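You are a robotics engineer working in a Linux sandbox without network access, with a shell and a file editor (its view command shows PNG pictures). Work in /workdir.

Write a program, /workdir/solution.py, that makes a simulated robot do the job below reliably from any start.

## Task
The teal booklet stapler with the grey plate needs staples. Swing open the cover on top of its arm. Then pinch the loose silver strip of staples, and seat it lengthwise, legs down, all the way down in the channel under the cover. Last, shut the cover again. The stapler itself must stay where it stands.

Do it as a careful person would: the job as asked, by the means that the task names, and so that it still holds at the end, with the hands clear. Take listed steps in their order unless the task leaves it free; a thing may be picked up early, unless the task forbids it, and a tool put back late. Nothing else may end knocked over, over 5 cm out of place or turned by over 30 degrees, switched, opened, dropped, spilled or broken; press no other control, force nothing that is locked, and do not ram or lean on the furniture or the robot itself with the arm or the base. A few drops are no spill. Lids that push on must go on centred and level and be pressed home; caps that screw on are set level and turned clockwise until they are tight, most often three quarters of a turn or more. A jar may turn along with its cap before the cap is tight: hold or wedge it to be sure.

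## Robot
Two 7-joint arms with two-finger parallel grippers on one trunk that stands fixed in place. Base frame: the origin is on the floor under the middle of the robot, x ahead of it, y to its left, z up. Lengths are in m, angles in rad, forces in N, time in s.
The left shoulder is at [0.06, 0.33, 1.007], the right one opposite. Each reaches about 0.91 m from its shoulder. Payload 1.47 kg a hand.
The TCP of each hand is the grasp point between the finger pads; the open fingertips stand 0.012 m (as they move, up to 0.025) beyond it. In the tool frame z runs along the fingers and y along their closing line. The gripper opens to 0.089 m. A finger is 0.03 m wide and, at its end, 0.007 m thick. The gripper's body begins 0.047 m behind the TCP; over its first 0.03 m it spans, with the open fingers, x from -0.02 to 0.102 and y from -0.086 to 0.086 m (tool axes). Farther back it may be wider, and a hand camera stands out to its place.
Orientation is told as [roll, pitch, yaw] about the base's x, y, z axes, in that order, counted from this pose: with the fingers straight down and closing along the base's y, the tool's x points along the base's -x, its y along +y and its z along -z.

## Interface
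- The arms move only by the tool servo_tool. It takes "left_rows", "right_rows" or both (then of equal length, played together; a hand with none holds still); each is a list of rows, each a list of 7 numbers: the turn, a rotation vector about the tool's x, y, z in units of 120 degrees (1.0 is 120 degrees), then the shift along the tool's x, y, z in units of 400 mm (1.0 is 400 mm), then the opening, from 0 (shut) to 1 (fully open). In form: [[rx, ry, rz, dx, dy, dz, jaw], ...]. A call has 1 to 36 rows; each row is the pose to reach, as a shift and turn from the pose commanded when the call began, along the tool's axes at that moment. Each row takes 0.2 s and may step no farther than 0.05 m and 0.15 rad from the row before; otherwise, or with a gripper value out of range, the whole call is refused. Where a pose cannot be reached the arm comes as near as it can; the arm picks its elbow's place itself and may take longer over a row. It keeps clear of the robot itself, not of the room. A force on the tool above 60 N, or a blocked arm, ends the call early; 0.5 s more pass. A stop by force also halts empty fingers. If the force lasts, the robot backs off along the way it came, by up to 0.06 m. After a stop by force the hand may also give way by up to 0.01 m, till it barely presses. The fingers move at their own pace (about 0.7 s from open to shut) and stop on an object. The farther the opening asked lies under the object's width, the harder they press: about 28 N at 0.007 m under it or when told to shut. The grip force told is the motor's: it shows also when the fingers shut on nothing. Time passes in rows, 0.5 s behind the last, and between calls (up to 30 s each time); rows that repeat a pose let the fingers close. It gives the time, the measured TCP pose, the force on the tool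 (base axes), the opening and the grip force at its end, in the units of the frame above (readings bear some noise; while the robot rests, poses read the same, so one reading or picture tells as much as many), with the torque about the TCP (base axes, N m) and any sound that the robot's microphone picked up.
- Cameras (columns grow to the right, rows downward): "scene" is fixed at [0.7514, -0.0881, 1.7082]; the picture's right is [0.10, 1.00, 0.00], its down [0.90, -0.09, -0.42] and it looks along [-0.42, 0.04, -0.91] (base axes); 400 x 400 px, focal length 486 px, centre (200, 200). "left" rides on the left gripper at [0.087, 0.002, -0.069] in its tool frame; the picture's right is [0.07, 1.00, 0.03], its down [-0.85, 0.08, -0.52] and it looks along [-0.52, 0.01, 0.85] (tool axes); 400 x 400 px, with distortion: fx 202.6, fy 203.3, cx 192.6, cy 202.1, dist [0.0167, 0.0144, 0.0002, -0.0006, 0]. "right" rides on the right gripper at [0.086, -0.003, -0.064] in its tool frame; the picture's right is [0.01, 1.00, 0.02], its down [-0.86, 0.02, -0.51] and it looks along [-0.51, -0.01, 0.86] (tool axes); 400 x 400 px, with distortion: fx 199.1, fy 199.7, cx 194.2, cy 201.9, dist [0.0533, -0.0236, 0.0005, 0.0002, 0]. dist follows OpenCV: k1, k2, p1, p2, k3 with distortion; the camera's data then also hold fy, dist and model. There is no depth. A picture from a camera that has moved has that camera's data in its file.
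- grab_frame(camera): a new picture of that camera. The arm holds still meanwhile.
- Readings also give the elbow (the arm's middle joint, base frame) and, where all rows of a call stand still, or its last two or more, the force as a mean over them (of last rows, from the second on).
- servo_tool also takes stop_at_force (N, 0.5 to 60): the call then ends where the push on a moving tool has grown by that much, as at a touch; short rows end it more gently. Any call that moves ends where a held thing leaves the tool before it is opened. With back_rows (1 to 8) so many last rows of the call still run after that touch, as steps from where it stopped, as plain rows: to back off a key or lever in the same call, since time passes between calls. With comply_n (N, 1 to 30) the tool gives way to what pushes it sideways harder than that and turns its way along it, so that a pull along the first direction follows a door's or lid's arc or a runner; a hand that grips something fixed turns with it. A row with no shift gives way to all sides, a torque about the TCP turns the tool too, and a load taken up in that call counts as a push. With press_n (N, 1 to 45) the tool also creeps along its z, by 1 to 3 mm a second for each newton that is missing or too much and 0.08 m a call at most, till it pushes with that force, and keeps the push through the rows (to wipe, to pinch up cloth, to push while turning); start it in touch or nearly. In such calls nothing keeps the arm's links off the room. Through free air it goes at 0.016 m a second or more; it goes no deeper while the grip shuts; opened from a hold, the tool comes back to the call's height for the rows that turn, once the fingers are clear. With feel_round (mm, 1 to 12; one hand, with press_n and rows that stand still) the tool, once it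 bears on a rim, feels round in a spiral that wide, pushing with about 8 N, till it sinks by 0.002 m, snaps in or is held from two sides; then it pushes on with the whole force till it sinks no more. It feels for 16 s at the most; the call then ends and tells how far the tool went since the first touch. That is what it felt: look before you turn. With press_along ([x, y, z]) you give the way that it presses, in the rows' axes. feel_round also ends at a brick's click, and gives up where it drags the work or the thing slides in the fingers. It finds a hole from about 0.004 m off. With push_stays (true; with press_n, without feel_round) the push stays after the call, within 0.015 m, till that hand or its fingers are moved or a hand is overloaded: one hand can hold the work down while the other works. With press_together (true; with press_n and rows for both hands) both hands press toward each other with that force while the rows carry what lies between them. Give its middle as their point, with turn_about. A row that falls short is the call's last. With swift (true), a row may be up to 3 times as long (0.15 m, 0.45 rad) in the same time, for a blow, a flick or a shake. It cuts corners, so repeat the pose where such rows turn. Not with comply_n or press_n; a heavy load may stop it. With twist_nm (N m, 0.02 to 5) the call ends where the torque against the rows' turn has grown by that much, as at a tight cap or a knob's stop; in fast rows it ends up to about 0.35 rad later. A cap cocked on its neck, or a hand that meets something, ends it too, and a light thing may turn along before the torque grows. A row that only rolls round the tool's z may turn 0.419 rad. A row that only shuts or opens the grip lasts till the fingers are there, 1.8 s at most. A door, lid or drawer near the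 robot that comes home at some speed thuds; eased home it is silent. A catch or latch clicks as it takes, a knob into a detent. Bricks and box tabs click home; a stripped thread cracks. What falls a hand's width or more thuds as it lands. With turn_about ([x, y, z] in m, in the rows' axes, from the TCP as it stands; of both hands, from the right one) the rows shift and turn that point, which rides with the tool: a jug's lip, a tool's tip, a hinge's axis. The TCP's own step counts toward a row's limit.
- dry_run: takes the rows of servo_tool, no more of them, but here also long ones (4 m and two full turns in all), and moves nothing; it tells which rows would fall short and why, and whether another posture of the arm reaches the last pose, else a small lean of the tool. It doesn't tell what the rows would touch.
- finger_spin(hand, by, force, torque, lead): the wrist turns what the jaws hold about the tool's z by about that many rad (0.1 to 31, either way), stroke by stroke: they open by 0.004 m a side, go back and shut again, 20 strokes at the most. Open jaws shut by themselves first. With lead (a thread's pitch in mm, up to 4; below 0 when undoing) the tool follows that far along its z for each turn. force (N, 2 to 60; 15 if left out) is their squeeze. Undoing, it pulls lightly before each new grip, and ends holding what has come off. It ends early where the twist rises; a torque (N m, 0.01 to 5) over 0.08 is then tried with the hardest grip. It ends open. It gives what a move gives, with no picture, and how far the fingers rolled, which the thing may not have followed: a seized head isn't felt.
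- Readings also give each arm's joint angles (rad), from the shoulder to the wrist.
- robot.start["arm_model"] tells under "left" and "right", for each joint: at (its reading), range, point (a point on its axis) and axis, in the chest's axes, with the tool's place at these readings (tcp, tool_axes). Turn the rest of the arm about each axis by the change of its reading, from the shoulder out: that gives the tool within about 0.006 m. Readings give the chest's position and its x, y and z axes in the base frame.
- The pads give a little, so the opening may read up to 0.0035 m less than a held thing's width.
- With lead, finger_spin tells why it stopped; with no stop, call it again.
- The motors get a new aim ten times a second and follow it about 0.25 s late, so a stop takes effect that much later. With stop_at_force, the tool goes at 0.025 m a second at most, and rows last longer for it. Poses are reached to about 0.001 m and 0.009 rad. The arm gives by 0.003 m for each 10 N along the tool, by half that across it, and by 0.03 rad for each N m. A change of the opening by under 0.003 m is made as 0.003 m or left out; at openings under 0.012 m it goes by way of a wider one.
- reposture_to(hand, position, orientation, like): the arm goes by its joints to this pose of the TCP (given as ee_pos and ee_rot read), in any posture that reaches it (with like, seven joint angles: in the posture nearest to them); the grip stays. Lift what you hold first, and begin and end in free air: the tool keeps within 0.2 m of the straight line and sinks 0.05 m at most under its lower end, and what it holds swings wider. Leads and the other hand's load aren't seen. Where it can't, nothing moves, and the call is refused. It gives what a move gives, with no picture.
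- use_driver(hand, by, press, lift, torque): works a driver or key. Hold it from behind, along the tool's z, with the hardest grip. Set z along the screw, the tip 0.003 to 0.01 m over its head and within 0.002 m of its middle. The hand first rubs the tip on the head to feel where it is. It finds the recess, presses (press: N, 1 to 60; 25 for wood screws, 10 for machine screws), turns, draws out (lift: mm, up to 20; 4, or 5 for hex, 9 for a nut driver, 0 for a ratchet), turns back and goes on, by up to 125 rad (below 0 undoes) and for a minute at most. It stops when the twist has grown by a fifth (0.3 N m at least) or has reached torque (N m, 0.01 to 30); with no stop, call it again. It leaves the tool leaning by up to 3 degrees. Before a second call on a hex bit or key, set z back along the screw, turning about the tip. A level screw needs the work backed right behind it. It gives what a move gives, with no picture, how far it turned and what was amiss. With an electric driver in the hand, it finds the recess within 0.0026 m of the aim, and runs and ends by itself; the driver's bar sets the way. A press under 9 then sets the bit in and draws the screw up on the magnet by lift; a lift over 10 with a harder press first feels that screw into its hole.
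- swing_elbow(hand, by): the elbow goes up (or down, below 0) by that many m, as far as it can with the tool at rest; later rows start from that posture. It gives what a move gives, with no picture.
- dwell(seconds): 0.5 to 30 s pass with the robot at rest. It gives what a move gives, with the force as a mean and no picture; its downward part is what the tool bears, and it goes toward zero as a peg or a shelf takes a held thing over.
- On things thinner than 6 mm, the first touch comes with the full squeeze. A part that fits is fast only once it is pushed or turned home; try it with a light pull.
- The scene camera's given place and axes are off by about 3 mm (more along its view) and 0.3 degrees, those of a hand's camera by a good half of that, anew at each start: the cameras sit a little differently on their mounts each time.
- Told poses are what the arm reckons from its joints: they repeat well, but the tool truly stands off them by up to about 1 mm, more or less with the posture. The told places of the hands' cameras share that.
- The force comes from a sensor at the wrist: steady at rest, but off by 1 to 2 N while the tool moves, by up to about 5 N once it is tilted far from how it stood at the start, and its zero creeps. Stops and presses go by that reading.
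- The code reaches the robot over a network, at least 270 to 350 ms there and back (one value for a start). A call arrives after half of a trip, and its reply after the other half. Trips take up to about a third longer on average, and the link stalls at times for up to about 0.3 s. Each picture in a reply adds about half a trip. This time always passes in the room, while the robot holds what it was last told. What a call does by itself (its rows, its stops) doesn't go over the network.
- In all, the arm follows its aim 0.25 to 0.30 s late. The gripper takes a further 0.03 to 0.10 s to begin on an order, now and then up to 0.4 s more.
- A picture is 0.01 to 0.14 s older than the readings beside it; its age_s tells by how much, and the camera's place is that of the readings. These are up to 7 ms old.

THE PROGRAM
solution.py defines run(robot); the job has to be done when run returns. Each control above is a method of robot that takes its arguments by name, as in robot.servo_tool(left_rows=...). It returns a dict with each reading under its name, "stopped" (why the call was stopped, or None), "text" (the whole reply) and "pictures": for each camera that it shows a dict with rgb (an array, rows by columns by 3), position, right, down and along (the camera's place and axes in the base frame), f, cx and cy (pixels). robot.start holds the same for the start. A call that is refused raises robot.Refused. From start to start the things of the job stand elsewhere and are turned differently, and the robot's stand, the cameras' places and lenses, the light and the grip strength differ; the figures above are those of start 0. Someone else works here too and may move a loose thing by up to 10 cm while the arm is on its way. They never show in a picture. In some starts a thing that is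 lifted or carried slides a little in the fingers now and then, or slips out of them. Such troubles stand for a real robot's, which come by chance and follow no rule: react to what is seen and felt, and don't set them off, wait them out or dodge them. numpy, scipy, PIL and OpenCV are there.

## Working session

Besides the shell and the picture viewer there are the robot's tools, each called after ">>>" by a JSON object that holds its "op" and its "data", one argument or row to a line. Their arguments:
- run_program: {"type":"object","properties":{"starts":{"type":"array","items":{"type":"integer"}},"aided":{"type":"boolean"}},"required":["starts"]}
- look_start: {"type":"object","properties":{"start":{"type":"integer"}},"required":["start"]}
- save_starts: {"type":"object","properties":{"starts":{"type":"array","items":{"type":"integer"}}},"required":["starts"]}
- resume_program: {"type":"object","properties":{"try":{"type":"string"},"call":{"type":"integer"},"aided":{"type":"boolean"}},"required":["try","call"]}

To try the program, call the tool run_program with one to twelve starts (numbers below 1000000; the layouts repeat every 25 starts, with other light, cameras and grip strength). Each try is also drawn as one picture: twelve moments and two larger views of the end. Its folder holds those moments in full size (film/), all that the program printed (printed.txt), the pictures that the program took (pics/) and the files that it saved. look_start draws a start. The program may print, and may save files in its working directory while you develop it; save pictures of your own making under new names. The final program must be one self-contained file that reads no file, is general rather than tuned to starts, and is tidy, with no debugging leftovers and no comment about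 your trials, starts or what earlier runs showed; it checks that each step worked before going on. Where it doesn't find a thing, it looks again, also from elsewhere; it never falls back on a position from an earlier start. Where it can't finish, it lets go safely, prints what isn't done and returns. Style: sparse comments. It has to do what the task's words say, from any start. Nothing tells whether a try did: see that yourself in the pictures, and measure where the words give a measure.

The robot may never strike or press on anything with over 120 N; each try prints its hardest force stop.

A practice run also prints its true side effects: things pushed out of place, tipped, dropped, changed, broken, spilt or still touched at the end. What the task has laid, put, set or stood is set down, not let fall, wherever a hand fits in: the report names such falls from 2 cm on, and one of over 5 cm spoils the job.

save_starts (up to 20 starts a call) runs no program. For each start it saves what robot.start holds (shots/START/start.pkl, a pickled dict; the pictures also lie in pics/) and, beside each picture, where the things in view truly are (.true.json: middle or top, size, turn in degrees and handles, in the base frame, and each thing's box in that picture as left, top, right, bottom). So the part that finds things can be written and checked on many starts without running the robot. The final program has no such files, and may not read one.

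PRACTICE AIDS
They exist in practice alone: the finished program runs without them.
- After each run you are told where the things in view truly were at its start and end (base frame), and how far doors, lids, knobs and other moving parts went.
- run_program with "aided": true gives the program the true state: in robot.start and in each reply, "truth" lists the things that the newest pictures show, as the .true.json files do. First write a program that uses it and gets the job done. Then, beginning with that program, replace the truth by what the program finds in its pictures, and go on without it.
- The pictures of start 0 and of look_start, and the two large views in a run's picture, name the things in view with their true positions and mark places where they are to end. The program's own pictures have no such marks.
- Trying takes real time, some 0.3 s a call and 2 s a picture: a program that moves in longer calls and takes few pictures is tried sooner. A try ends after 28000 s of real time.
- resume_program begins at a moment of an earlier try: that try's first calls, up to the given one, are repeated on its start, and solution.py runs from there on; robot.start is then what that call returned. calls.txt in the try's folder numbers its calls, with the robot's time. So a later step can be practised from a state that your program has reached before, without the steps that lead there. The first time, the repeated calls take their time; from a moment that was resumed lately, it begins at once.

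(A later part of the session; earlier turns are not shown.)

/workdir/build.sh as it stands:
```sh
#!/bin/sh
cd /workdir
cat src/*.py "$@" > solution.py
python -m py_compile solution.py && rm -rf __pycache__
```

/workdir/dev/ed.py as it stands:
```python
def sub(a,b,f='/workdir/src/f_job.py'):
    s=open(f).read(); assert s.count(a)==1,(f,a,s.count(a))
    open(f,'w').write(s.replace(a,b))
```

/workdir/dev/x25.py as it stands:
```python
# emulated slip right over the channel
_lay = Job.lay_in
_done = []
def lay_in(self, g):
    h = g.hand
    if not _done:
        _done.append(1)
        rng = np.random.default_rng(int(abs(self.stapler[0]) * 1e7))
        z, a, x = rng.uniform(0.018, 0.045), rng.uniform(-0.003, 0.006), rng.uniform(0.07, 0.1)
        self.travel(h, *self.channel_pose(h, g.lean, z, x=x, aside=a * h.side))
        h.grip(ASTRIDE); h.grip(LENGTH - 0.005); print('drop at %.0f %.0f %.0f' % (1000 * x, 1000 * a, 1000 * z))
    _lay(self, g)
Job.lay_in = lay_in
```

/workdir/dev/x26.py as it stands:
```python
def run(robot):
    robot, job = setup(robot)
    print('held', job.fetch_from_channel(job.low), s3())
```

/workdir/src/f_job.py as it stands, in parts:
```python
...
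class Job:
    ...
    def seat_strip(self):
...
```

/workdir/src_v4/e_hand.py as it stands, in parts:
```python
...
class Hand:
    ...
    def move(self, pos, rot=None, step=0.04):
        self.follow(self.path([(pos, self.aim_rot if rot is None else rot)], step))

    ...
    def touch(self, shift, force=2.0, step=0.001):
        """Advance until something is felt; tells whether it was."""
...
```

```bash
cd /workdir; sed -e 's/ q[-0-9,]*//' runs/117_start409/log.txt | grep -v "dry_run\|arrived" | cut -c1-160;  sed -e 's/ q[-0-9,]*//' runs/119_start8/log.txt | grep -v "dry_run\|arrived" | cut -c1-160 | tail -14
```

```text
1 t0.0  grab_frame cov96 strip@[ 66   1 -14] yaw175 tilt11
2 t0.0  grab_frame cov96 strip@[ 66   1 -14] yaw175 tilt11
4 t166.7 fetch_from_channel/approach/travel l3 p[585.7  39.9 918.9] f[-0.6  0.1 -0.3] op0.0000 cov96 strip@[ 66   1 -14] yaw175 tilt11
5 t166.7 fetch_from_channel grab_frame cov96 strip@[ 66   1 -14] yaw175 tilt11
   fit [501.3  44.7 851.1  -7.1  95.5] d [ 2.3 -1.3  0.1 -0.4  0. ] ag 0.59 err [ 2.3 -1.3 -0.9 -0.4  0. ]
6 t169.3 fetch_from_channel/rake_forward/settle l6 p[538.   46.  891.1] f[-0.4 -0.5  0.1] op0.0000 cov96 strip@[ 66   1 -14] yaw175 tilt11
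7 t173.3 fetch_from_channel/rake_forward/touch l24 p[539.8  45.  877.6] f[0.2 0.6 0.4] op0.0000 cov96 strip@[ 66   1 -15] yaw175 tilt11 ## stopped in row 16 (le
   over_floor 6.2
8 t174.4 fetch_from_channel/rake_forward l1 p[540.5  44.3 877.4] f[-2.9  1.4  4.9] op0.0000 cov96 strip@[ 66   2 -15] yaw175 tilt11
9 t181.8 fetch_from_channel/rake_forward l33 p[604.7  36.8 888.7] f[-2.   0.4  1.5] op0.0000 cov96 strip@[103   1 -15] yaw175 tilt11
10 t185.5 fetch_from_channel/rake_forward l14 p[602.1  36.8 902. ] f[-0.4 -0.2  0. ] op0.0000 cov96 strip@[103   1 -14] yaw175 tilt11
11 t186.9 fetch_from_channel l3 p[586.6  33.5 890. ] f[-0.1 -0.6 -0.1] op0.0815 cov96 strip@[103   1 -14] yaw175 tilt11
12 t190.7 fetch_from_channel/touch l21 p[588.8  33.  877.7] f[-0.4 -0.1  0.5] op0.0820 cov96 strip@[103   1 -14] yaw175 tilt11 ## stopped in row 15 (left hand):
   over_floor 5.3
13 t193.0 fetch_from_channel l7 p[583.5  33.5 907.4] f[-0.2 -0.1  0.3] op0.0815 cov96 strip@[103   1 -14] yaw175 tilt11
15 t194.7 fetch_from_channel/approach/travel l3 p[587.6  38.1 919.8] f[-0.6 -0.4 -0.1] op0.0000 cov96 strip@[103   1 -14] yaw175 tilt11
16 t194.7 fetch_from_channel grab_frame cov96 strip@[103   1 -14] yaw175 tilt11
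   fit [509.6  42.5 851.4  -6.9  95.5] d [ 8.3 -2.2  0.3  0.2  0. ] ag 0.48 err [ 1.6 -0.5 -0.6 -0.7 -0.4]
17 t197.3 fetch_from_channel/rake_forward/settle l6 p[545.9  43.7 891.5] f[ 0.1 -0.2  0.2] op0.0000 cov96 strip@[103   1 -14] yaw175 tilt11
18 t202.5 fetch_from_channel/rake_forward/touch l24 p[549.4  42.8 873.4] f[-0.6  0.1  0.4] op0.0000 cov96 strip@[103   1 -14] yaw175 tilt11 ## stopped in row 22
   over_floor 1.5
19 t203.6 fetch_from_channel/rake_forward l1 p[549.6  42.7 874.3] f[-0.2 -0.3  0.4] op0.0000 cov96 strip@[103   1 -14] yaw175 tilt11
20 t206.6 fetch_from_channel/rake_forward l11 p[568.6  40.3 878.3] f[-0.3 -0.7  0.1] op0.0000 cov96 strip@[103   1 -14] yaw175 tilt11
21 t210.3 fetch_from_channel/rake_forward l14 p[566.1  40.5 891.7] f[-0.5 -0.4  0.1] op0.0000 cov96 strip@[103   1 -14] yaw175 tilt11
22 t211.9 fetch_from_channel l4 p[595.2  31.4 890. ] f[-0.2 -0.2  0.1] op0.0820 cov96 strip@[103   1 -14] yaw175 tilt11
23 t216.3 fetch_from_channel/touch l21 p[597.5  30.7 876. ] f[-0.5 -0.2  0.8] op0.0820 cov96 strip@[103   1 -14] yaw175 tilt11 ## stopped in row 18 (left hand):
   over_floor 3.3
24 t217.9 fetch_from_channel l1 p[597.5  32.  879.2] f[-0.2 -0.4  0. ] op0.0752 cov96 strip@[103   1 -14] yaw175 tilt11
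25 t219.5 fetch_from_channel l1 p[597.   33.3 880.3] f[-0.6 -0.6  0. ] op0.0680 cov96 strip@[ 85   1 -15] yaw175 tilt11
26 t221.1 fetch_from_channel l1 p[596.7  34.8 882.2] f[-0.4 -0.1  0.3] op0.0612 cov96 strip@[ 89   2 -14] yaw175 tilt11
27 t222.1 fetch_from_channel l1 p[597.   35.4 883.3] f[-0.3 -0.3  0. ] op0.0540 cov96 strip@[ 92   1 -14] yaw175 tilt11
28 t223.7 fetch_from_channel l1 p[596.4  36.4 884.5] f[-0.2  0.1  0.2] op0.0520 cov96 strip@[ 94   2 -13] yaw174 tilt11
29 t226.0 fetch_from_channel l7 p[590.5  36.9 913.5] f[-0.2 -0.8 -0.3] op0.0520 cov96 strip@[93  2 17] yaw174 tilt11
   PRINT held True 93/2/17,0
   over_floor 5.1
8 t179.2 fetch_from_channel/rake_forward l1 p[536.9 -98.8 872.8] f[-2.1  2.2  3.5] op0.0000 cov97 strip@[ 59   0 -15] yaw13 tilt11
9 t186.9 fetch_from_channel/rake_forward l34 p[599.1 -83.  885.5] f[-2.9 -0.5  3.8] op0.0000 cov97 strip@[103  -1 -15] yaw13 tilt11
10 t190.6 fetch_from_channel/rake_forward l14 p[596.8 -82.5 897.5] f[ 0.1  0.4 -0.1] op0.0000 cov97 strip@[103  -1 -15] yaw13 tilt11
11 t191.9 fetch_from_channel l2 p[583.4 -92.3 886.1] f[0.3 0.3 0. ] op0.0816 cov97 strip@[103  -1 -15] yaw13 tilt11
12 t196.5 fetch_from_channel/touch l21 p[586.5 -91.8 870.8] f[-0.5  0.9  0.6] op0.0816 cov97 strip@[103  -1 -15] yaw13 tilt11 ## stopped in row 19 (left hand): 
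   over_floor 2.0
13 t197.6 fetch_from_channel l1 p[585.9 -90.8 873.1] f[0.  0.  0.2] op0.0747 cov97 strip@[101  -1 -15] yaw14 tilt11
14 t199.3 fetch_from_channel l1 p[585.4 -89.9 875.8] f[0.4 0.2 0. ] op0.0675 cov97 strip@[ 98  -2 -14] yaw14 tilt11
15 t200.4 fetch_from_channel l1 p[585.2 -88.5 876.7] f[0.4 0.2 0. ] op0.0609 cov97 strip@[ 96  -2 -14] yaw14 tilt11
16 t202.1 fetch_from_channel l1 p[584.6 -87.8 877.6] f[0.5 0.5 0.1] op0.0537 cov97 strip@[ 91  -2 -15] yaw14 tilt11
17 t203.8 fetch_from_channel l1 p[584.4 -87.7 878.8] f[0.4 0.3 0. ] op0.0519 cov97 strip@[ 91  -2 -14] yaw14 tilt11
18 t206.1 fetch_from_channel l7 p[578.2 -88.2 908.4] f[ 0.3  0.5 -0.1] op0.0519 cov97 strip@[91  0 17] yaw14 tilt11
   PRINT held True 91/0/17,0
```

```bash
cd /workdir/dev; for f in x3.py x4.py x9.py x10.py x12.py x16.py; do echo "== $f"; cat $f | cut -c1-200; done
```

```text
== x3.py
def run(robot):
    robot, job = setup(robot, 0.0); H, R_ = job.hands
    A = part_axes(job.stapler)['arm']; ex, ey, n = A.T; lean = 2 * DEG
    def fetch(press=0.002, dy=0.0):
        H.move(*edge_pose(job, max(sx(), 29) / 1000 + 0.02, 0.002, lean), step=0.02); H.tare = H.force
        H.touch(-0.02 * n, force=2, step=0.001)
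        H.move(H.aim - press * n); f = A.T @ (H.force - H.tare)
        H.move(H.aim + (0.105 - sx() / 1000) * ex + dy * ey, step=0.006)
        print('\n', np.round(f, 1), np.round(A.T @ (H.force - H.tare), 1), s3(), end=' ')
    for step, dy in ((0.0001, 0), (0.0003, 0), (0.002, 0), (0.02, 0), (0.0001, 0.002), (0.0003, -0.002)):
        fetch(dy=dy)
        H.move(H.aim + 0.0035 * n, step=step); watch(robot, 'up%g' % step, 4)
        H.move(H.aim + 0.012 * n, step=0.003); watch(robot, s3(), 3)
    away(job)
== x4.py
def run(robot):
    robot, job = setup(robot, 0.0); H, R_ = job.hands
    A = part_axes(job.stapler)['arm']; ex, ey, n = A.T; lean = -5 * DEG if sx() < 50 else 3 * DEG
    H.move(*edge_pose(job, sx() / 1000 + 0.012, 0.002, lean), step=0.02); H.follow([(H.aim, H.aim_rot)] * 4); H.tare = H.force
    H.touch(-0.02 * n, force=2, step=0.001)
    for f in (5, 9, 9): H.push(-f * n)
    H.look()
    for d in [2] * 6 + [-2] * 10:
        p = H.path([(H.aim + d / 1000 * ex, H.aim_rot)], step=0.0007); H.follow(p + 3 * p[-1:])
        q = (H.pos + H.rot @ [0.015, 0, TIP] - job.stapler[:3]) @ A * 1000; f = A.T @ (H.force - H.tare)
        print('%.1f/%.1f f %.1f %.1f %.1f s%s' % (q[0], q[2], *f, sx()), end=' | ')
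    away(job)
== x9.py
def run(robot):
    robot, job = setup(robot); H = job.low
    ex, ey, n = part_axes(job.stapler)['arm'].T
    z0 = H.pos @ n; a0 = H.aim; R = H.aim_rot
    H.width = 0.0175
    H.follow([(a0, R)] + [(a0 - d * n, R) for d in (0.012, 0.022, 0.026)])
    watch(robot, 'open %.4f %s f%.0f' % (H.opening, s3(), H.force @ n), 3)
    while (a0 - H.aim) @ n > -0.003:
        H.move(H.aim + 0.003 * n); watch(robot, 'a%.1f' % _T['stapler arm']['now'], 3)
        if sx() < 35: break
    away(job)
== x10.py
def run(robot):
    robot, job = setup(robot); H = job.low
    ex, ey, n = part_axes(job.stapler)['arm'].T
    H.move(H.aim + 0.002 * n); H.move(H.aim + 0.012 * ex); H.move(H.aim - 0.0015 * n); print(s3()); H.tare = H.force
    a0 = H.aim; R = H.aim_rot
    P = lambda x, z, w: (a0 + x * ex / 1000 + z * n / 1000, R, w / 1000)
    play(H, [P(-1, 0, 18), P(-25, 1, 0), P(-42, -8, 0)])
    watch(robot, 'pinned %.4f %s f%.0f' % (H.opening, s3(), H.force @ n), 3)
    if sx() > 35:
        H.push(-3 * n)
        H.move(H.aim + 0.02 * ex, step=0.003); watch(robot, 'dragged %s f%s' % (s3(), H.force), 2)
        H.move(H.aim + 0.02 * ex + 0.006 * n, step=0.002); watch(robot, 'lifted %s f%s' % (s3(), H.force), 6)
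    print(s3()); away(job); print(s3())
== x12.py
def run(robot):
    robot, job = setup(robot, 0, 0); H = job.right
    ex, ey, n = part_axes(job.stapler)['arm'].T
    a0 = H.aim; print('gap', np.round(1000 * (H.pos - a0), 1), H.force, _T['stapler arm']['now'])
    servo({H: [(H.aim + 0.06 * n, H.aim_rot)]}, swift=True); print(H.force, 'arm', _T['stapler arm']['now'], 'cov', _T['stapler cover']['now'], s3(), [l for l in H.text.split('\n') if 'sound' in l])
    watch(robot, '', 2)
== x16.py
def run(robot):
    robot, job = setup(robot, 0.0, 0.0)
    H = job.right
    start = job.stapler[4] + 6 * DEG
    angs = np.r_[np.arange(start, start - 10 * DEG, -0.3 * DEG), np.arange(start - 10 * DEG, start - 20 * DEG, -1 * DEG), np.arange(start - 20 * DEG, 3 * DEG, -2 * DEG)]
    for k in range(0, len(angs), 6):
        H.follow(H.path(map(job.stroke_pose, angs[k:k+6])))
        print(round(angs[k:k+6][-1] / DEG), 'cov%.1f' % _T['stapler cover']['now'], s3(), np.round(H.force, 1), np.round(_true_pose()[:4] * 1000, 1))
```

```bash
cd /workdir/dev; cat > e73.py <<'EOF'
from ed import sub
sub('''        hand.move(hand.aim + (-0.002 if on_top else 0.001) * up)
        hand.move(hand.aim + (0.066 if on_top else 0.02) * forward, step=0.002)
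''', '''        hand.move(hand.aim + (-0.001 if on_top else 0.001) * up)
        hand.touch((0.054 if on_top else 0.015) * forward, step=0.002)
''')
sub('SEAT - 0.006, width', 'SEAT - 0.008, width')
EOF
python e73.py; cd ..; ./build.sh dev/rec.py dev/x25.py
```

```text
(no output)
```

>>> {"op": "run_program", "data": {
  "starts": [20,409,6,8,1,13],
  "aided": true
}}

```text
start 20: the program ran to its end; ended at 977 s after 465 calls; force stops 0; side effects: none; picture: runs/121_start20/film.png
truly, at the start (base frame, m): stapler cover middle [0.573, -0.147, 0.857], turned to -0.0 degrees (shut 0.0, open 100.0); strip of staples middle [0.649, 0.115, 0.796], turned -146.0 degrees; stapler magazine top [0.582, -0.15, 0.84], turned 76.0 degrees; bottle of craft paint middle [0.564, -0.42, 0.842], turned 12.0 degrees; stapler arm middle [0.582, -0.15, 0.839], turned to -0.0 degrees (shut 0.0, open 11.0)
truly, at the end (base frame, m): stapler cover middle [0.474, -0.122, 0.915], turned to 97.0 degrees (shut 0.0, open 100.0); strip of staples middle [0.529, -0.134, 0.832], turned 166.0 degrees; stapler magazine top [0.582, -0.15, 0.84], turned 76.0 degrees; bottle of craft paint middle [0.564, -0.42, 0.842], turned 12.0 degrees
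truly, parts that move: stapler cover turns from 0 (shut) to 100 (open) degrees: -0 at the start, -0 to 97 on the way, 97 at the end; stapler arm turns from 0 (shut) to 11 (open) degrees: -0 at the start, -0 to -0 on the way, -0 at the end; postal scale tare button slides from 0 (shut) to 2 (open) mm: -0 at the start, -0 to -0 on the way, -0 at the end; tag punch lever turns from 0 (shut) to 22 (open) degrees: -0 at the start, -0 to -0 on the way, -0 at the end; embosser lever turns from 0 (shut) to 20 (open) degrees: -0 at the start, -0 to -0 on the way, -0 at the end; bag sealer time dial turns from -90 (shut) to 90 (open) degrees: -90 at the start, -90 to -90 on the way, -90 at the end
drop at 87 -0 35
The strip slipped from the fingers.
Could not seat the strip: the strip was not found.
Could not seat the strip: the strip was not found.
Could not seat the strip: the strip was not found.
Could not seat the strip: the strip was not found.
Could not seat the strip: the strip was not found.
Could not seat the strip: the strip was not found.
Not done: seat the strip, shut the cover.

start 409: the program ran to its end; ended at 1159 s after 607 calls; force stops 0; side effects: none; picture: runs/121_start409/film.png
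truly, at the start (base frame, m): stapler cover middle [0.575, 0.037, 0.868], turned to -0.0 degrees (shut 0.0, open 100.0); strip of staples middle [0.664, 0.309, 0.807], turned -22.0 degrees; stapler magazine top [0.585, 0.035, 0.851], turned 83.0 degrees; bottle of hardener middle [0.525, 0.199, 0.883], turned -50.0 degrees
truly, at the end (base frame, m): stapler cover middle [0.475, 0.048, 0.926], turned to 95.8 degrees (shut 0.0, open 100.0); strip of staples middle [0.564, 0.036, 0.85], turned 176.0 degrees; stapler magazine top [0.585, 0.036, 0.851], turned 84.0 degrees; bottle of hardener middle [0.525, 0.199, 0.883], turned -50.0 degrees
truly, parts that move: stapler cover turns from 0 (shut) to 100 (open) degrees: -0 at the start, -0 to 95.8 on the way, 95.8 at the end; stapler arm turns from 0 (shut) to 11 (open) degrees: -0 at the start, -0 to -0 on the way, -0 at the end; embosser lever turns from 0 (shut) to 20 (open) degrees: -0 at the start, -0 to -0 on the way, -0 at the end; postal scale tare button slides from 0 (shut) to 2 (open) mm: -0 at the start, -0 to -0 on the way, -0 at the end; tag punch lever turns from 0 (shut) to 22 (open) degrees: -0 at the start, -0 to -0 on the way, -0 at the end; sharpener shavings drawer slides from 0 (shut) to 70 (open) mm: 0 at the start, 0 to 0 on the way, 0 at the end; badge press ram slides from 0 (shut) to 31 (open) mm: -0 at the start, -0 to -0 on the way, -0 at the end; badge press die slides from 0 (shut) to 90 (open) mm: 0 at the start, 0 to 0 on the way, 0 at the end
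drop at 77 -2 20
The strip slipped from the fingers.
Could not seat the strip: the strip was not found.
Could not seat the strip: the strip was not found.
Could not seat the strip: the strip was not found.
Could not seat the strip: the strip was not found.
Could not seat the strip: the strip was not found.
Could not seat the strip: the strip was not found.
Not done: seat the strip, shut the cover.

start 6: the program ran to its end; ended at 1252 s after 613 calls; force stops 0; side effects: none; picture: runs/121_start6/film.png
truly, at the start (base frame, m): stapler cover middle [0.551, -0.179, 0.856], turned to -0.0 degrees (shut 0.0, open 100.0); strip of staples middle [0.502, 0.11, 0.794], turned -130.0 degrees; stapler magazine top [0.56, -0.182, 0.839], turned 72.0 degrees; stapler arm middle [0.56, -0.182, 0.838], turned to -0.0 degrees (shut 0.0, open 11.0)
truly, at the end (base frame, m): stapler cover middle [0.471, -0.146, 0.913], turned to 97.3 degrees (shut 0.0, open 100.0); strip of staples middle [0.541, -0.17, 0.835], turned -15.0 degrees; stapler magazine top [0.577, -0.183, 0.839], turned 71.0 degrees; milk jug middle [0.607, 0.295, 0.841], turned 43.0 degrees
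truly, parts that move: stapler cover turns from 0 (shut) to 100 (open) degrees: -0 at the start, -0 to 97.3 on the way, 97.3 at the end; stapler arm turns from 0 (shut) to 11 (open) degrees: -0 at the start, -0 to -0 on the way, -0 at the end; embosser lever turns from 0 (shut) to 20 (open) degrees: -0 at the start, -0 to -0 on the way, -0 at the end; postal scale tare button slides from 0 (shut) to 2 (open) mm: -0 at the start, -0 to -0 on the way, -0 at the end; tag punch lever turns from 0 (shut) to 22 (open) degrees: -0 at the start, -0 to -0 on the way, -0 at the end; bag sealer time dial turns from -90 (shut) to 90 (open) degrees: -90 at the start, -90 to -90 on the way, -90 at the end; label printer print button slides from 0 (shut) to 2 (open) mm: -0 at the start, -0 to -0 on the way, -0 at the end
drop at 77 3 35
The strip slipped from the fingers.
Could not seat the strip: the strip was not found.
Could not seat the strip: the strip was not found.
Could not seat the strip: the strip was not found.
Could not seat the strip: the strip was not found.
Could not seat the strip: the strip was not found.
Could not seat the strip: the strip was not found.
Not done: seat the strip, shut the cover.

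start 8: the program ran to its end; ended at 1023 s after 493 calls; force stops 0; side effects: none; picture: runs/121_start8/film.png
truly, at the start (base frame, m): stapler cover middle [0.572, -0.095, 0.878], turned to 11.0 degrees (shut 0.0, open 100.0); strip of staples middle [0.603, 0.076, 0.803], turned 66.0 degrees; stapler magazine top [0.586, -0.091, 0.847], turned 105.0 degrees; book middle [0.528, -0.359, 0.909], turned 126.0 degrees; stapler arm middle [0.586, -0.091, 0.847], turned to -0.0 degrees (shut 0.0, open 11.0); pot of basil middle [0.538, 0.32, 0.925], turned -57.0 degrees
truly, at the end (base frame, m): stapler cover middle [0.475, -0.12, 0.921], turned to 99.0 degrees (shut 0.0, open 100.0); strip of staples middle [0.572, -0.095, 0.848], turned 21.0 degrees; stapler magazine top [0.586, -0.091, 0.847], turned 105.0 degrees; book middle [0.528, -0.359, 0.909], turned 126.0 degrees; pot of basil middle [0.538, 0.32, 0.925], turned -57.0 degrees
truly, parts that move: stapler cover turns from 0 (shut) to 100 (open) degrees: 11 at the start, 10.5 to 99 on the way, 99 at the end; stapler arm turns from 0 (shut) to 11 (open) degrees: -0 at the start, -0 to -0 on the way, -0 at the end; embosser lever turns from 0 (shut) to 20 (open) degrees: -0 at the start, -0 to -0 on the way, -0 at the end; postal scale tare button slides from 0 (shut) to 2 (open) mm: -0 at the start, -0 to -0 on the way, -0 at the end; tag punch lever turns from 0 (shut) to 22 (open) degrees: -0 at the start, -0 to -0 on the way, -0 at the end; bag sealer time dial turns from -90 (shut) to 90 (open) degrees: -90 at the start, -90 to -90 on the way, -90 at the end
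drop at 96 5 33
The strip slipped from the fingers.
Could not seat the strip: the strip was not found.
Could not seat the strip: the strip was not found.
Could not seat the strip: the strip was not found.
Could not seat the strip: the strip was not found.
Could not seat the strip: the strip was not found.
Could not seat the strip: the strip was not found.
Not done: seat the strip, shut the cover.

start 1: the program ran to its end; ended at 1093 s after 565 calls; force stops 0; side effects: staples a1 on the floor; picture: runs/121_start1/film.png
truly, at the start (base frame, m): stapler cover middle [0.515, -0.012, 0.879], turned to 15.4 degrees (shut 0.0, open 100.0); strip of staples middle [0.581, 0.221, 0.798], turned -114.0 degrees; stapler magazine top [0.532, -0.012, 0.843], turned 91.0 degrees; book middle [0.581, -0.261, 0.897], turned 30.0 degrees; stapler arm middle [0.532, -0.012, 0.842], turned to -0.0 degrees (shut 0.0, open 11.0)
truly, at the end (base frame, m): stapler cover middle [0.416, -0.014, 0.916], turned to 99.5 degrees (shut 0.0, open 100.0); stapler magazine top [0.532, -0.012, 0.843], turned 91.0 degrees; book middle [0.581, -0.261, 0.897], turned 30.0 degrees
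truly, parts that move: stapler cover turns from 0 (shut) to 100 (open) degrees: 15.4 at the start, 14.9 to 99.5 on the way, 99.5 at the end; stapler arm turns from 0 (shut) to 11 (open) degrees: -0 at the start, -0 to -0 on the way, -0 at the end; embosser lever turns from 0 (shut) to 20 (open) degrees: -0 at the start, -0 to -0 on the way, -0 at the end; postal scale tare button slides from 0 (shut) to 2 (open) mm: -0 at the start, -0 to -0 on the way, -0 at the end; tag punch lever turns from 0 (shut) to 22 (open) degrees: -0 at the start, -0 to -0 on the way, -0 at the end; bag sealer time dial turns from -90 (shut) to 90 (open) degrees: -90 at the start, -90 to -90 on the way, -90 at the end
drop at 73 6 36
The strip slipped from the fingers.
Could not seat the strip: the strip was not found.
Could not seat the strip: the strip was not found.
Could not seat the strip: the strip was not found.
Could not seat the strip: the strip was not found.
Could not seat the strip: the strip was not found.
Could not seat the strip: the strip was not found.
Not done: seat the strip, shut the cover.

start 13: the program ran to its end; ended at 985 s after 484 calls; force stops 0; side effects: none; picture: runs/121_start13/film.png
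truly, at the start (base frame, m): stapler cover middle [0.528, 0.032, 0.884], turned to 15.4 degrees (shut 0.0, open 100.0); strip of staples middle [0.606, 0.326, 0.803], turned -89.0 degrees; stapler magazine top [0.545, 0.033, 0.847], turned 92.0 degrees; stapler arm middle [0.545, 0.033, 0.847], turned to -0.0 degrees (shut 0.0, open 11.0); bottle of craft paint middle [0.483, 0.249, 0.848], turned 151.0 degrees; booklet stapler middle [0.576, 0.034, 0.831], turned 92.0 degrees; book middle [0.477, 0.514, 0.901], turned 100.0 degrees
truly, at the end (base frame, m): stapler cover middle [0.432, 0.029, 0.922], turned to 97.5 degrees (shut 0.0, open 100.0); strip of staples middle [0.489, 0.034, 0.843], turned -179.0 degrees; stapler magazine top [0.545, 0.033, 0.847], turned 92.0 degrees; book middle [0.477, 0.514, 0.901], turned 100.0 degrees; bottle of craft paint middle [0.483, 0.249, 0.848], turned 151.0 degrees
truly, parts that move: stapler cover turns from 0 (shut) to 100 (open) degrees: 15.4 at the start, 14.7 to 97.5 on the way, 97.5 at the end; stapler arm turns from 0 (shut) to 11 (open) degrees: -0 at the start, -0 to -0 on the way, -0 at the end; embosser lever turns from 0 (shut) to 20 (open) degrees: -0 at the start, -0 to -0 on the way, -0 at the end; postal scale tare button slides from 0 (shut) to 2 (open) mm: -0 at the start, -0 to -0 on the way, -0 at the end; tag punch lever turns from 0 (shut) to 22 (open) degrees: -0 at the start, -0 to -0 on the way, -0 at the end; bag sealer time dial turns from -90 (shut) to 90 (open) degrees: -90 at the start, -90 to -90 on the way, -90 at the end
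drop at 98 1 33
The strip slipped from the fingers.
Could not seat the strip: the strip was not found.
Could not seat the strip: the strip was not found.
Could not seat the strip: the strip was not found.
Could not seat the strip: the strip was not found.
Could not seat the strip: the strip was not found.
Could not seat the strip: the strip was not found.
Not done: seat the strip, shut the cover.
```

```bash
cd /workdir; cat > dev/fl.sh <<'EOF'
for d in "$@"; do echo == $d; grep -A75 "PRINT drop" $d/log.txt | grep "fetch_from\|over_floor\|lay_in" | grep -v "dry_run\|arrived\|approach\|grab_frame\|settle" | sed -e 's/ q[-0-9,]*//' -e 's/seat_strip.//' -e 's/fetch_from_channel/F/' -e 's/ p\[[^]]*\]//' -e 's/ cov[0-9]*//' -e 's/ t[0-9.]* / /' -e 's/ (.*//' -e 's/stopped in//' | awk '/over_floor/{printf " OF%s",$2; next}{printf "\n%s",$0}' | cut -c1-130 | head -${N:-22}; echo; done
EOF
N=20 sh dev/fl.sh runs/121_start20 runs/121_start409 runs/121_start6 runs/121_start8 runs/121_start13; N=8 sh dev/fl.sh runs/121_start1
```

```text
== runs/121_start20

99 carry/lay_in/lay_in/travel l3 f[-0.1 -0.1 -0.6] op0.0471 strip@[ 29   2 -15] yaw166 tilt11
105 F/rake_forward/touch l24 f[0.2 0.  0.7] op0.0000 strip@[ 29   2 -15] yaw166 tilt11 ##  row 17 OF5.2
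106 F/rake_forward l1 f[-0.3  0.1  1.8] op0.0000 strip@[ 29   2 -15] yaw166 tilt11
107 F/rake_forward/touch l28 f[-0.5 -0.5  0.8] op0.0000 strip@[ 29   2 -15] yaw166 tilt11 ##  row 2
108 F/rake_forward l14 f[ 0.1 -0.4 -0.1] op0.0000 strip@[ 29   2 -15] yaw166 tilt11
109 F l5 f[ 0.1 -0.2 -0.2] op0.0821 strip@[ 29   2 -15] yaw166 tilt11
110 F/touch l21 f[ 0.  -0.3  0.3] op0.0821 strip@[ 29   2 -15] yaw166 tilt11 ##  row 15 OF6.2
111 F l7 f[-0.2  0.  -0.8] op0.0821 strip@[ 29   2 -15] yaw166 tilt11
118 F/rake_forward/touch l24 f[-0.1 -0.6  0.2] op0.0000 strip@[ 28   2 -15] yaw166 tilt11 ##  row 18 OF5.7
119 F/rake_forward l1 f[-0.2 -0.5  1.7] op0.0000 strip@[ 29   2 -15] yaw166 tilt11
120 F/rake_forward/touch l27 f[-0.3 -0.3  1.2] op0.0000 strip@[ 28   2 -15] yaw166 tilt11 ##  row 2
121 F/rake_forward l14 f[-0.3 -0.3 -0.4] op0.0000 strip@[ 28   2 -15] yaw166 tilt11
122 F l5 f[-0.3 -0.3 -0.4] op0.0821 strip@[ 28   2 -15] yaw166 tilt11
123 F/touch l21 f[ 0.  -0.1  0.5] op0.0821 strip@[ 28   2 -15] yaw166 tilt11 ##  row 16 OF6.2
124 F l7 f[-0.2 -0.4 -0.3] op0.0821 strip@[ 28   2 -15] yaw166 tilt11
129 F/rake_forward/touch l24 f[-0.2 -0.3  0.2] op0.0000 strip@[ 29   2 -15] yaw166 tilt11 ##  row 17 OF5.6
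130 F/rake_forward l1 f[-0.8 -0.1  1.6] op0.0000 strip@[ 29   2 -15] yaw166 tilt11
131 F/rake_forward/touch l28 f[-0.1  0.2  1.1] op0.0000 strip@[ 29   2 -15] yaw166 tilt11 ##  row 3
132 F/rake_forward l14 f[ 0.1  0.  -0.8] op0.0000 strip@[ 28   2 -15] yaw166 tilt11

== runs/121_start409

101 carry/lay_in/lay_in/travel swing_elbow strip@[ 62   0 -14] yaw179 tilt11
103 carry/lay_in/lay_in/travel l3 f[-0.1  0.1 -0.1] op0.0473 strip@[ 62   0 -14] yaw179 tilt11
109 F/rake_forward/touch l24 f[-0.8  0.   0. ] op0.0000 strip@[ 62  -1 -14] yaw179 tilt11 ##  row 19 OF4.3
110 F/rake_forward l1 f[-0.9  0.1  2. ] op0.0000 strip@[ 62  -1 -14] yaw179 tilt11
111 F/rake_forward/touch l28 f[-0.4 -0.5  0.4] op0.0000 strip@[ 63  -1 -14] yaw178 tilt11 ##  row 3
112 F/rake_forward l14 f[-0.8 -0.2  0.2] op0.0000 strip@[ 63  -1 -14] yaw178 tilt11
113 F l5 f[-0.5 -0.4 -0.4] op0.0815 strip@[ 63  -1 -14] yaw178 tilt11
114 F/touch l21 f[-0.1  0.1  1.1] op0.0820 strip@[ 63  -1 -14] yaw178 tilt11 ##  row 16 OF5.4
115 F l7 f[-0.3  0.  -0.4] op0.0815 strip@[ 63  -1 -14] yaw178 tilt11
122 F/rake_forward/touch l24 f[-0.5 -0.2  0.5] op0.0000 strip@[ 63  -1 -14] yaw178 tilt11 ##  row 18 OF4.7
123 F/rake_forward l1 f[-0.8 -0.1  2.3] op0.0000 strip@[ 63  -1 -14] yaw178 tilt11
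124 F/rake_forward/touch l28 f[ 0.1 -0.3  0.7] op0.0000 strip@[ 63  -1 -14] yaw178 tilt11 ##  row 2
125 F/rake_forward l14 f[-0.6 -0.3  0.2] op0.0000 strip@[ 63  -1 -14] yaw178 tilt11
126 F l5 f[-0.2 -0.3  0.1] op0.0820 strip@[ 63  -1 -14] yaw178 tilt11
127 F/touch l21 f[-0.4  0.   0.6] op0.0820 strip@[ 63  -1 -14] yaw178 tilt11 ##  row 16 OF5.5
128 F l7 f[-0.5 -0.3  0.4] op0.0820 strip@[ 63  -1 -14] yaw178 tilt11
133 F/rake_forward/touch l24 f[-0.2  0.   0.3] op0.0000 strip@[ 63  -1 -14] yaw178 tilt11 ##  row 18 OF4.4
134 F/rake_forward l1 f[-1.7  0.5  2.5] op0.0000 strip@[ 64  -1 -14] yaw177 tilt11
135 F/rake_forward/touch l28 f[0.2 0.  0.8] op0.0000 strip@[ 64  -2 -14] yaw177 tilt11 ##  row 2

== runs/121_start6

108 carry/lay_in/lay_in/travel swing_elbow strip@[ 41   0 -14] yaw-14 tilt11
110 carry/lay_in/lay_in/travel r3 f[-0.6 -1.3  0.2] op0.0472 strip@[ 41   0 -14] yaw-14 tilt11
121 F/rake_forward/touch r24 f[-0.2 -1.3  0.7] op0.0000 strip@[ 41   0 -14] yaw-14 tilt11 ##  row 19 OF3.7
122 F/rake_forward r1 f[-1.2 -1.2  3.2] op0.0000 strip@[ 41   0 -14] yaw-14 tilt11
123 F/rake_forward/touch r28 f[-0.2 -1.3  0.7] op0.0000 strip@[ 40   0 -14] yaw-14 tilt11 ##  row 3
124 F/rake_forward r14 f[-0.2 -1.   0.5] op0.0000 strip@[ 40   0 -14] yaw-14 tilt11
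125 F r5 f[-0.3 -1.   0.6] op0.0817 strip@[ 40   0 -14] yaw-14 tilt11
126 F/touch r21 f[-0.7 -1.2  1.3] op0.0821 strip@[ 40   0 -14] yaw-14 tilt11 ##  row 17 OF4.5
127 F r7 f[-0.6 -0.9  0.3] op0.0817 strip@[ 40   0 -14] yaw-14 tilt11
132 F/rake_forward/touch r24 f[-0.2 -1.   1. ] op0.0000 strip@[ 39   0 -14] yaw-14 tilt11 ##  row 19 OF3.9
133 F/rake_forward r1 f[-1.1 -1.2  3.4] op0.0000 strip@[ 40   0 -14] yaw-14 tilt11
134 F/rake_forward/touch r28 f[-0.4 -1.1  0.8] op0.0000 strip@[ 43  -1 -13] yaw-14 tilt11 ##  row 6
135 F/rake_forward r14 f[-0.5 -0.9  0.4] op0.0000 strip@[ 43  -1 -13] yaw-14 tilt11
136 F r5 f[-0.5 -1.3  0.5] op0.0821 strip@[ 43  -1 -13] yaw-14 tilt11
137 F/touch r21 f[-0.5 -1.1  1.3] op0.0821 strip@[ 43  -1 -13] yaw-14 tilt11 ##  row 16 OF3.7
138 F r1 f[-0.4 -1.   0.7] op0.0752 strip@[ 43   0 -14] yaw-15 tilt11
139 F r1 f[-0.4 -1.2  0.9] op0.0680 strip@[ 43   0 -14] yaw-15 tilt11
140 F r1 f[-0.2 -1.3  0.7] op0.0612 strip@[ 43   0 -14] yaw-15 tilt11
141 F r1 f[-0.4 -1.1  0.7] op0.0540 strip@[ 43   0 -14] yaw-15 tilt11

== runs/121_start8

133 carry/lay_in/lay_in/travel l3 f[0.  0.3 0.3] op0.0471 strip@[ 72   0 -14] yaw21 tilt169
140 F/rake_forward/touch l24 f[0.5 0.5 1. ] op0.0000 strip@[ 72   0 -14] yaw21 tilt169 ##  row 18 OF5.3
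141 F/rake_forward l1 f[0.5 0.9 2.3] op0.0000 strip@[ 72   0 -14] yaw21 tilt169
142 F/rake_forward/touch l28 f[0.5 0.3 1.5] op0.0000 strip@[ 72   0 -14] yaw21 tilt168 ##  row 2
143 F/rake_forward l14 f[0.3 0.7 0.3] op0.0000 strip@[ 72   0 -14] yaw21 tilt169
144 F l5 f[0.5 0.7 0.3] op0.0819 strip@[ 72   0 -14] yaw21 tilt169
145 F/touch l21 f[0.1 0.7 1. ] op0.0819 strip@[ 72   0 -14] yaw21 tilt169 ##  row 15 OF6.2
146 F l7 f[0.  0.6 0.4] op0.0819 strip@[ 72   0 -14] yaw21 tilt169
153 F/rake_forward/touch l24 f[0.  0.4 0.8] op0.0000 strip@[ 72   0 -14] yaw21 tilt169 ##  row 16 OF5.6
154 F/rake_forward l1 f[-0.1  0.6  2.2] op0.0000 strip@[ 72  -1 -14] yaw21 tilt169
155 F/rake_forward/touch l28 f[0.  0.9 1.2] op0.0000 strip@[ 73  -1 -14] yaw19 tilt169 ##  row 2
156 F/rake_forward l14 f[0.5 0.5 0.2] op0.0000 strip@[ 73  -1 -14] yaw19 tilt169
157 F l5 f[0.4 0.4 0.4] op0.0816 strip@[ 73  -1 -14] yaw19 tilt169
158 F/touch l21 f[0.2 0.3 0.8] op0.0816 strip@[ 73  -1 -14] yaw19 tilt169 ##  row 13 OF6.5
159 F l7 f[0.2 0.5 0. ] op0.0816 strip@[ 72  -1 -14] yaw19 tilt169
164 F/rake_forward/touch l24 f[0.1 0.4 0.8] op0.0000 strip@[ 72  -1 -14] yaw19 tilt169 ##  row 17 OF5.6
165 F/rake_forward l1 f[0.  0.7 2.2] op0.0000 strip@[ 73  -1 -14] yaw19 tilt169
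166 F/rake_forward/touch l28 f[0.  1.2 3.1] op0.0000 strip@[ 76  -1 -11] yaw19 tilt161 ##  row 4
167 F/rake_forward l14 f[0.3 0.4 0.1] op0.0000 strip@[ 71   0 -14] yaw21 tilt169

== runs/121_start13

98 carry/lay_in/lay_in/travel l3 f[0.  0.1 0.1] op0.0474 strip@[ 30   3 -11] yaw-179 tilt90
106 F/rake_forward/touch l24 f[0.5 0.2 0.1] op0.0000 strip@[ 30   3 -11] yaw-179 tilt90 ##  row 9 OF11.6
107 F/rake_forward l1 f[-0.3  0.3  2.3] op0.0000 strip@[ 30   3 -11] yaw-179 tilt90
108 F/rake_forward/touch l28 f[-1.1  0.3  1.9] op0.0000 strip@[ 30   4 -11] yaw-179 tilt91 ##  row 2
109 F/rake_forward l14 f[ 0.   0.  -0.1] op0.0000 strip@[ 30   4 -11] yaw-179 tilt90
110 F l5 f[ 0.2  0.1 -0.2] op0.0819 strip@[ 30   4 -11] yaw-179 tilt90
111 F/touch l21 f[0.3 0.2 0.5] op0.0819 strip@[ 30   3 -11] yaw-179 tilt91 ##  row 9 OF12.4
112 F l7 f[ 0.3 -0.2 -0.1] op0.0819 strip@[ 30   3 -11] yaw-179 tilt90
118 F/rake_forward/touch l24 f[ 0.6  0.  -0.1] op0.0000 strip@[ 31   3 -11] yaw-179 tilt90 ##  row 11 OF11.6
119 F/rake_forward l1 f[-0.6  0.6  2.5] op0.0000 strip@[ 30   3 -11] yaw-179 tilt90
120 F/rake_forward/touch l27 f[0.2 0.5 1.3] op0.0000 strip@[ 31   3 -11] yaw-179 tilt90 ##  row 3
121 F/rake_forward l14 f[ 0.6  0.2 -0.1] op0.0000 strip@[ 30   3 -11] yaw-179 tilt90
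122 F l5 f[ 0.3  0.  -0.2] op0.0819 strip@[ 30   3 -11] yaw-179 tilt90
123 F/touch l21 f[ 0.2  0.  -0.1] op0.0819 strip@[ 30   3 -11] yaw-179 tilt90 ##  row 7 OF12.7
124 F l7 f[ 0.3  0.  -0.4] op0.0819 strip@[ 30   3 -11] yaw-179 tilt90
129 F/rake_forward/touch l24 f[ 0.4 -0.1 -0.2] op0.0000 strip@[ 30   3 -11] yaw-179 tilt90 ##  row 10 OF11.9
130 F/rake_forward l1 f[-0.3  0.1  2.4] op0.0000 strip@[ 30   3 -11] yaw-179 tilt90
131 F/rake_forward/touch l28 f[-0.1 -0.3  0.7] op0.0000 strip@[ 30   3 -11] yaw-179 tilt90 ##  row 2
132 F/rake_forward l14 f[ 0.5 -0.2 -0.6] op0.0000 strip@[ 30   3 -11] yaw-179 tilt90

== runs/121_start1

97 carry/lay_in/lay_in/travel l3 f[-0.1  0.1 -0.1] op0.0473 strip[978 339   2] yaw161 tilt90
103 F/rake_forward/touch l24 f[ 0.3 -0.2  0.4] op0.0000 strip[978 339   2] yaw161 tilt90 ##  row 23 OF0.0
104 F/rake_forward l1 f[ 0.2 -0.1  0. ] op0.0000 strip[978 339   2] yaw161 tilt90
105 F/rake_forward/touch l8 f[ 0.3  0.  -0.2] op0.0000 strip[978 339   2] yaw161 tilt90
106 F/rake_forward l14 f[ 0.1 -0.1 -0.1] op0.0000 strip[978 339   2] yaw161 tilt90
107 F l4 f[ 0.2  0.1 -0.1] op0.0819 strip[978 339   2] yaw161 tilt90
108 F/touch l21 f[ 0.2 -0.2  0.6] op0.0819 strip[978 339   2] yaw161 tilt90 ##  row 19 OF1.1
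```

```bash
cd /workdir/dev; cat > e74.py <<'EOF'
from ed import sub
sub('''        hand.move(hand.aim + (-0.001 if on_top else 0.001) * up)
        hand.touch((0.054 if on_top else 0.015) * forward, step=0.002)
''', '''        hand.move(hand.aim + (-0.001 if on_top else 0.001) * up)
        hand.move(hand.aim + (0.054 if on_top else 0.015) * forward, step=0.002)
''')
EOF
python e74.py; cd ..; ./build.sh dev/rec.py dev/res2.py dev/x26.py; for s in 20 409 6 8 13; do grep -m1 "fetch_from_channel grab" runs/121_start$s/log.txt | cut -c1-30; done
```

```text
103 t170.0 seat_strip/fetch_fr
107 t167.1 seat_strip/fetch_fr
119 t202.6 seat_strip/fetch_fr
137 t226.8 seat_strip/fetch_fr
102 t164.6 seat_strip/fetch_fr
```

>>> {"op": "resume_program", "data": {
  "try": "121_start20",
  "call": 102,
  "aided": true
}}

```text
start 20: the program ran to its end; ended at 211 s after 20 calls; force stops 0; side effects: staples a1 is still touched; picture: runs/122_start20/film.png
truly, at the start (base frame, m): stapler cover middle [0.573, -0.147, 0.857], turned to -0.0 degrees (shut 0.0, open 100.0); strip of staples middle [0.649, 0.115, 0.796], turned -146.0 degrees; stapler magazine top [0.582, -0.15, 0.84], turned 76.0 degrees; bottle of craft paint middle [0.564, -0.42, 0.842], turned 12.0 degrees; stapler arm middle [0.582, -0.15, 0.839], turned to -0.0 degrees (shut 0.0, open 11.0)
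truly, at the end (base frame, m): stapler cover middle [0.473, -0.122, 0.914], turned to 98.2 degrees (shut 0.0, open 100.0); strip of staples middle [0.582, -0.149, 0.874], turned 165.0 degrees; stapler magazine top [0.583, -0.151, 0.84], turned 76.0 degrees; stapler arm middle [0.583, -0.151, 0.839], turned to -0.0 degrees (shut 0.0, open 11.0); booklet stapler middle [0.613, -0.158, 0.824], turned 76.0 degrees; bottle of craft paint middle [0.564, -0.42, 0.842], turned 12.0 degrees; pencil middle [0.874, -0.079, 0.796], turned 14.0 degrees; pencil middle [0.826, 0.029, 0.796], turned -15.0 degrees; pencil middle [0.874, -0.027, 0.796], turned -2.0 degrees; bottle of hardener middle [0.915, -0.21, 0.872], turned 160.0 degrees; tag punch middle [0.862, -0.337, 0.818], turned -92.0 degrees; treat pouch middle [0.827, 0.143, 0.797]
truly, parts that move: stapler cover turns from 0 (shut) to 100 (open) degrees: -0 at the start, -0 to 98.2 on the way, 98.2 at the end; stapler arm turns from 0 (shut) to 11 (open) degrees: -0 at the start, -0 to -0 on the way, -0 at the end; tag punch lever turns from 0 (shut) to 22 (open) degrees: -0 at the start, -0 to -0 on the way, -0 at the end; embosser lever turns from 0 (shut) to 20 (open) degrees: -0 at the start, -0 to -0 on the way, -0 at the end
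held True 90/1/17,-1
```

>>> {"op": "resume_program", "data": {
  "try": "121_start409",
  "call": 106,
  "aided": true
}}

```text
start 409: the program ran to its end; ended at 204 s after 18 calls; force stops 0; side effects: staples a1 is still touched; picture: runs/123_start409/film.png
truly, at the start (base frame, m): stapler cover middle [0.575, 0.037, 0.868], turned to -0.0 degrees (shut 0.0, open 100.0); strip of staples middle [0.664, 0.309, 0.807], turned -22.0 degrees; stapler magazine top [0.585, 0.035, 0.851], turned 83.0 degrees; bottle of hardener middle [0.525, 0.199, 0.883], turned -50.0 degrees
truly, at the end (base frame, m): stapler cover middle [0.477, 0.047, 0.926], turned to 95.9 degrees (shut 0.0, open 100.0); strip of staples middle [0.585, 0.034, 0.886], turned 174.0 degrees; stapler arm middle [0.587, 0.035, 0.851], turned to -0.0 degrees (shut 0.0, open 11.0); booklet stapler middle [0.618, 0.032, 0.835], turned 84.0 degrees; bottle of hardener middle [0.525, 0.199, 0.883], turned -50.0 degrees; pencil middle [0.858, 0.134, 0.807], turned -15.0 degrees; pencil middle [0.863, 0.212, 0.807], turned 5.0 degrees; pencil middle [0.841, 0.251, 0.807], turned -1.0 degrees; tag punch middle [0.871, -0.131, 0.829], turned -119.0 degrees; treat pouch middle [0.776, 0.339, 0.809]; tag punch lever middle [0.904, -0.149, 0.865], turned to -0.0 degrees (shut 0.0, open 22.0); embosser lever middle [0.816, -0.295, 0.9], turned to -0.0 degrees (shut 0.0, open 20.0); seal embosser middle [0.797, -0.312, 0.829], turned -49.0 degrees
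truly, parts that move: stapler cover turns from 0 (shut) to 100 (open) degrees: -0 at the start, -0 to 95.9 on the way, 95.9 at the end; stapler arm turns from 0 (shut) to 11 (open) degrees: -0 at the start, -0 to -0 on the way, -0 at the end; embosser lever turns from 0 (shut) to 20 (open) degrees: -0 at the start, -0 to -0 on the way, -0 at the end; postal scale tare button slides from 0 (shut) to 2 (open) mm: -0 at the start, -0 to -0 on the way, -0 at the end; tag punch lever turns from 0 (shut) to 22 (open) degrees: -0 at the start, -0 to -0 on the way, -0 at the end
held True 89/-2/17,0
```

>>> {"op": "resume_program", "data": {
  "try": "121_start6",
  "call": 118,
  "aided": true
}}

```text
start 6: the program ran to its end; ended at 295 s after 40 calls; force stops 0; side effects: staples a1 is still touched; picture: runs/124_start6/film.png
truly, at the start (base frame, m): stapler cover middle [0.551, -0.179, 0.856], turned to -0.0 degrees (shut 0.0, open 100.0); strip of staples middle [0.502, 0.11, 0.794], turned -130.0 degrees; stapler magazine top [0.56, -0.182, 0.839], turned 72.0 degrees; stapler arm middle [0.56, -0.182, 0.838], turned to -0.0 degrees (shut 0.0, open 11.0)
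truly, at the end (base frame, m): stapler cover middle [0.476, -0.152, 0.914], turned to 95.3 degrees (shut 0.0, open 100.0); strip of staples middle [0.576, -0.183, 0.872], turned -15.0 degrees; stapler magazine top [0.581, -0.186, 0.839], turned 72.0 degrees; stapler arm middle [0.581, -0.186, 0.838], turned to -0.0 degrees (shut 0.0, open 11.0); booklet stapler middle [0.61, -0.196, 0.822], turned 72.0 degrees; pencil middle [0.837, -0.092, 0.795], turned -6.0 degrees; tag punch middle [0.844, -0.262, 0.816], turned -69.0 degrees; pencil middle [0.859, -0.045, 0.795], turned -3.0 degrees; embosser lever middle [0.782, -0.486, 0.887], turned to -0.0 degrees (shut 0.0, open 20.0); seal embosser middle [0.757, -0.494, 0.816], turned -71.0 degrees; pencil middle [0.905, -0.023, 0.795], turned -3.0 degrees; milk jug middle [0.607, 0.295, 0.841], turned 43.0 degrees; treat pouch middle [0.813, 0.154, 0.796]
truly, parts that move: stapler cover turns from 0 (shut) to 100 (open) degrees: -0 at the start, -0 to 95.3 on the way, 95.3 at the end; stapler arm turns from 0 (shut) to 11 (open) degrees: -0 at the start, -0 to -0 on the way, -0 at the end; embosser lever turns from 0 (shut) to 20 (open) degrees: -0 at the start, -0 to -0 on the way, -0 at the end; postal scale tare button slides from 0 (shut) to 2 (open) mm: -0 at the start, -0 to -0 on the way, -0 at the end; tag punch lever turns from 0 (shut) to 22 (open) degrees: -0 at the start, -0 to -0 on the way, -0 at the end
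held True 87/2/18,3
```

>>> {"op": "resume_program", "data": {
  "try": "121_start8",
  "call": 136,
  "aided": true
}}

```text
start 8: the program ran to its end; ended at 267 s after 20 calls; force stops 0; side effects: staples a1 is still touched; picture: runs/125_start8/film.png
truly, at the start (base frame, m): stapler cover middle [0.572, -0.095, 0.878], turned to 11.0 degrees (shut 0.0, open 100.0); strip of staples middle [0.603, 0.076, 0.803], turned 66.0 degrees; stapler magazine top [0.586, -0.091, 0.847], turned 105.0 degrees; book middle [0.528, -0.359, 0.909], turned 126.0 degrees; stapler arm middle [0.586, -0.091, 0.847], turned to -0.0 degrees (shut 0.0, open 11.0); pot of basil middle [0.538, 0.32, 0.925], turned -57.0 degrees
truly, at the end (base frame, m): stapler cover middle [0.476, -0.12, 0.921], turned to 98.2 degrees (shut 0.0, open 100.0); strip of staples middle [0.584, -0.094, 0.881], turned 15.0 degrees; stapler magazine top [0.586, -0.091, 0.847], turned 105.0 degrees; stapler arm middle [0.586, -0.091, 0.847], turned to -0.0 degrees (shut 0.0, open 11.0); booklet stapler middle [0.616, -0.083, 0.831], turned 105.0 degrees; book middle [0.528, -0.359, 0.909], turned 126.0 degrees; pencil middle [0.843, -0.004, 0.803], turned -16.0 degrees; treat pouch middle [0.764, 0.18, 0.805]; pencil middle [0.88, 0.043, 0.803], turned -1.0 degrees; pencil middle [0.866, 0.085, 0.803], turned 1.0 degrees; tag punch middle [0.821, -0.303, 0.825], turned -124.0 degrees; seal embosser middle [0.709, -0.454, 0.825], turned -50.0 degrees; pot of basil middle [0.538, 0.32, 0.925], turned -57.0 degrees; small parcel middle [0.764, 0.301, 0.837], turned -5.0 degrees
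truly, parts that move: stapler cover turns from 0 (shut) to 100 (open) degrees: 11 at the start, 10.5 to 98.2 on the way, 98.2 at the end; stapler arm turns from 0 (shut) to 11 (open) degrees: -0 at the start, -0 to -0 on the way, -0 at the end; embosser lever turns from 0 (shut) to 20 (open) degrees: -0 at the start, -0 to -0 on the way, -0 at the end; tag punch lever turns from 0 (shut) to 22 (open) degrees: -0 at the start, -0 to -0 on the way, -0 at the end; bag sealer time dial turns from -90 (shut) to 90 (open) degrees: -90 at the start, -90 to -90 on the way, -90 at the end
held True 89/-3/16,0
```

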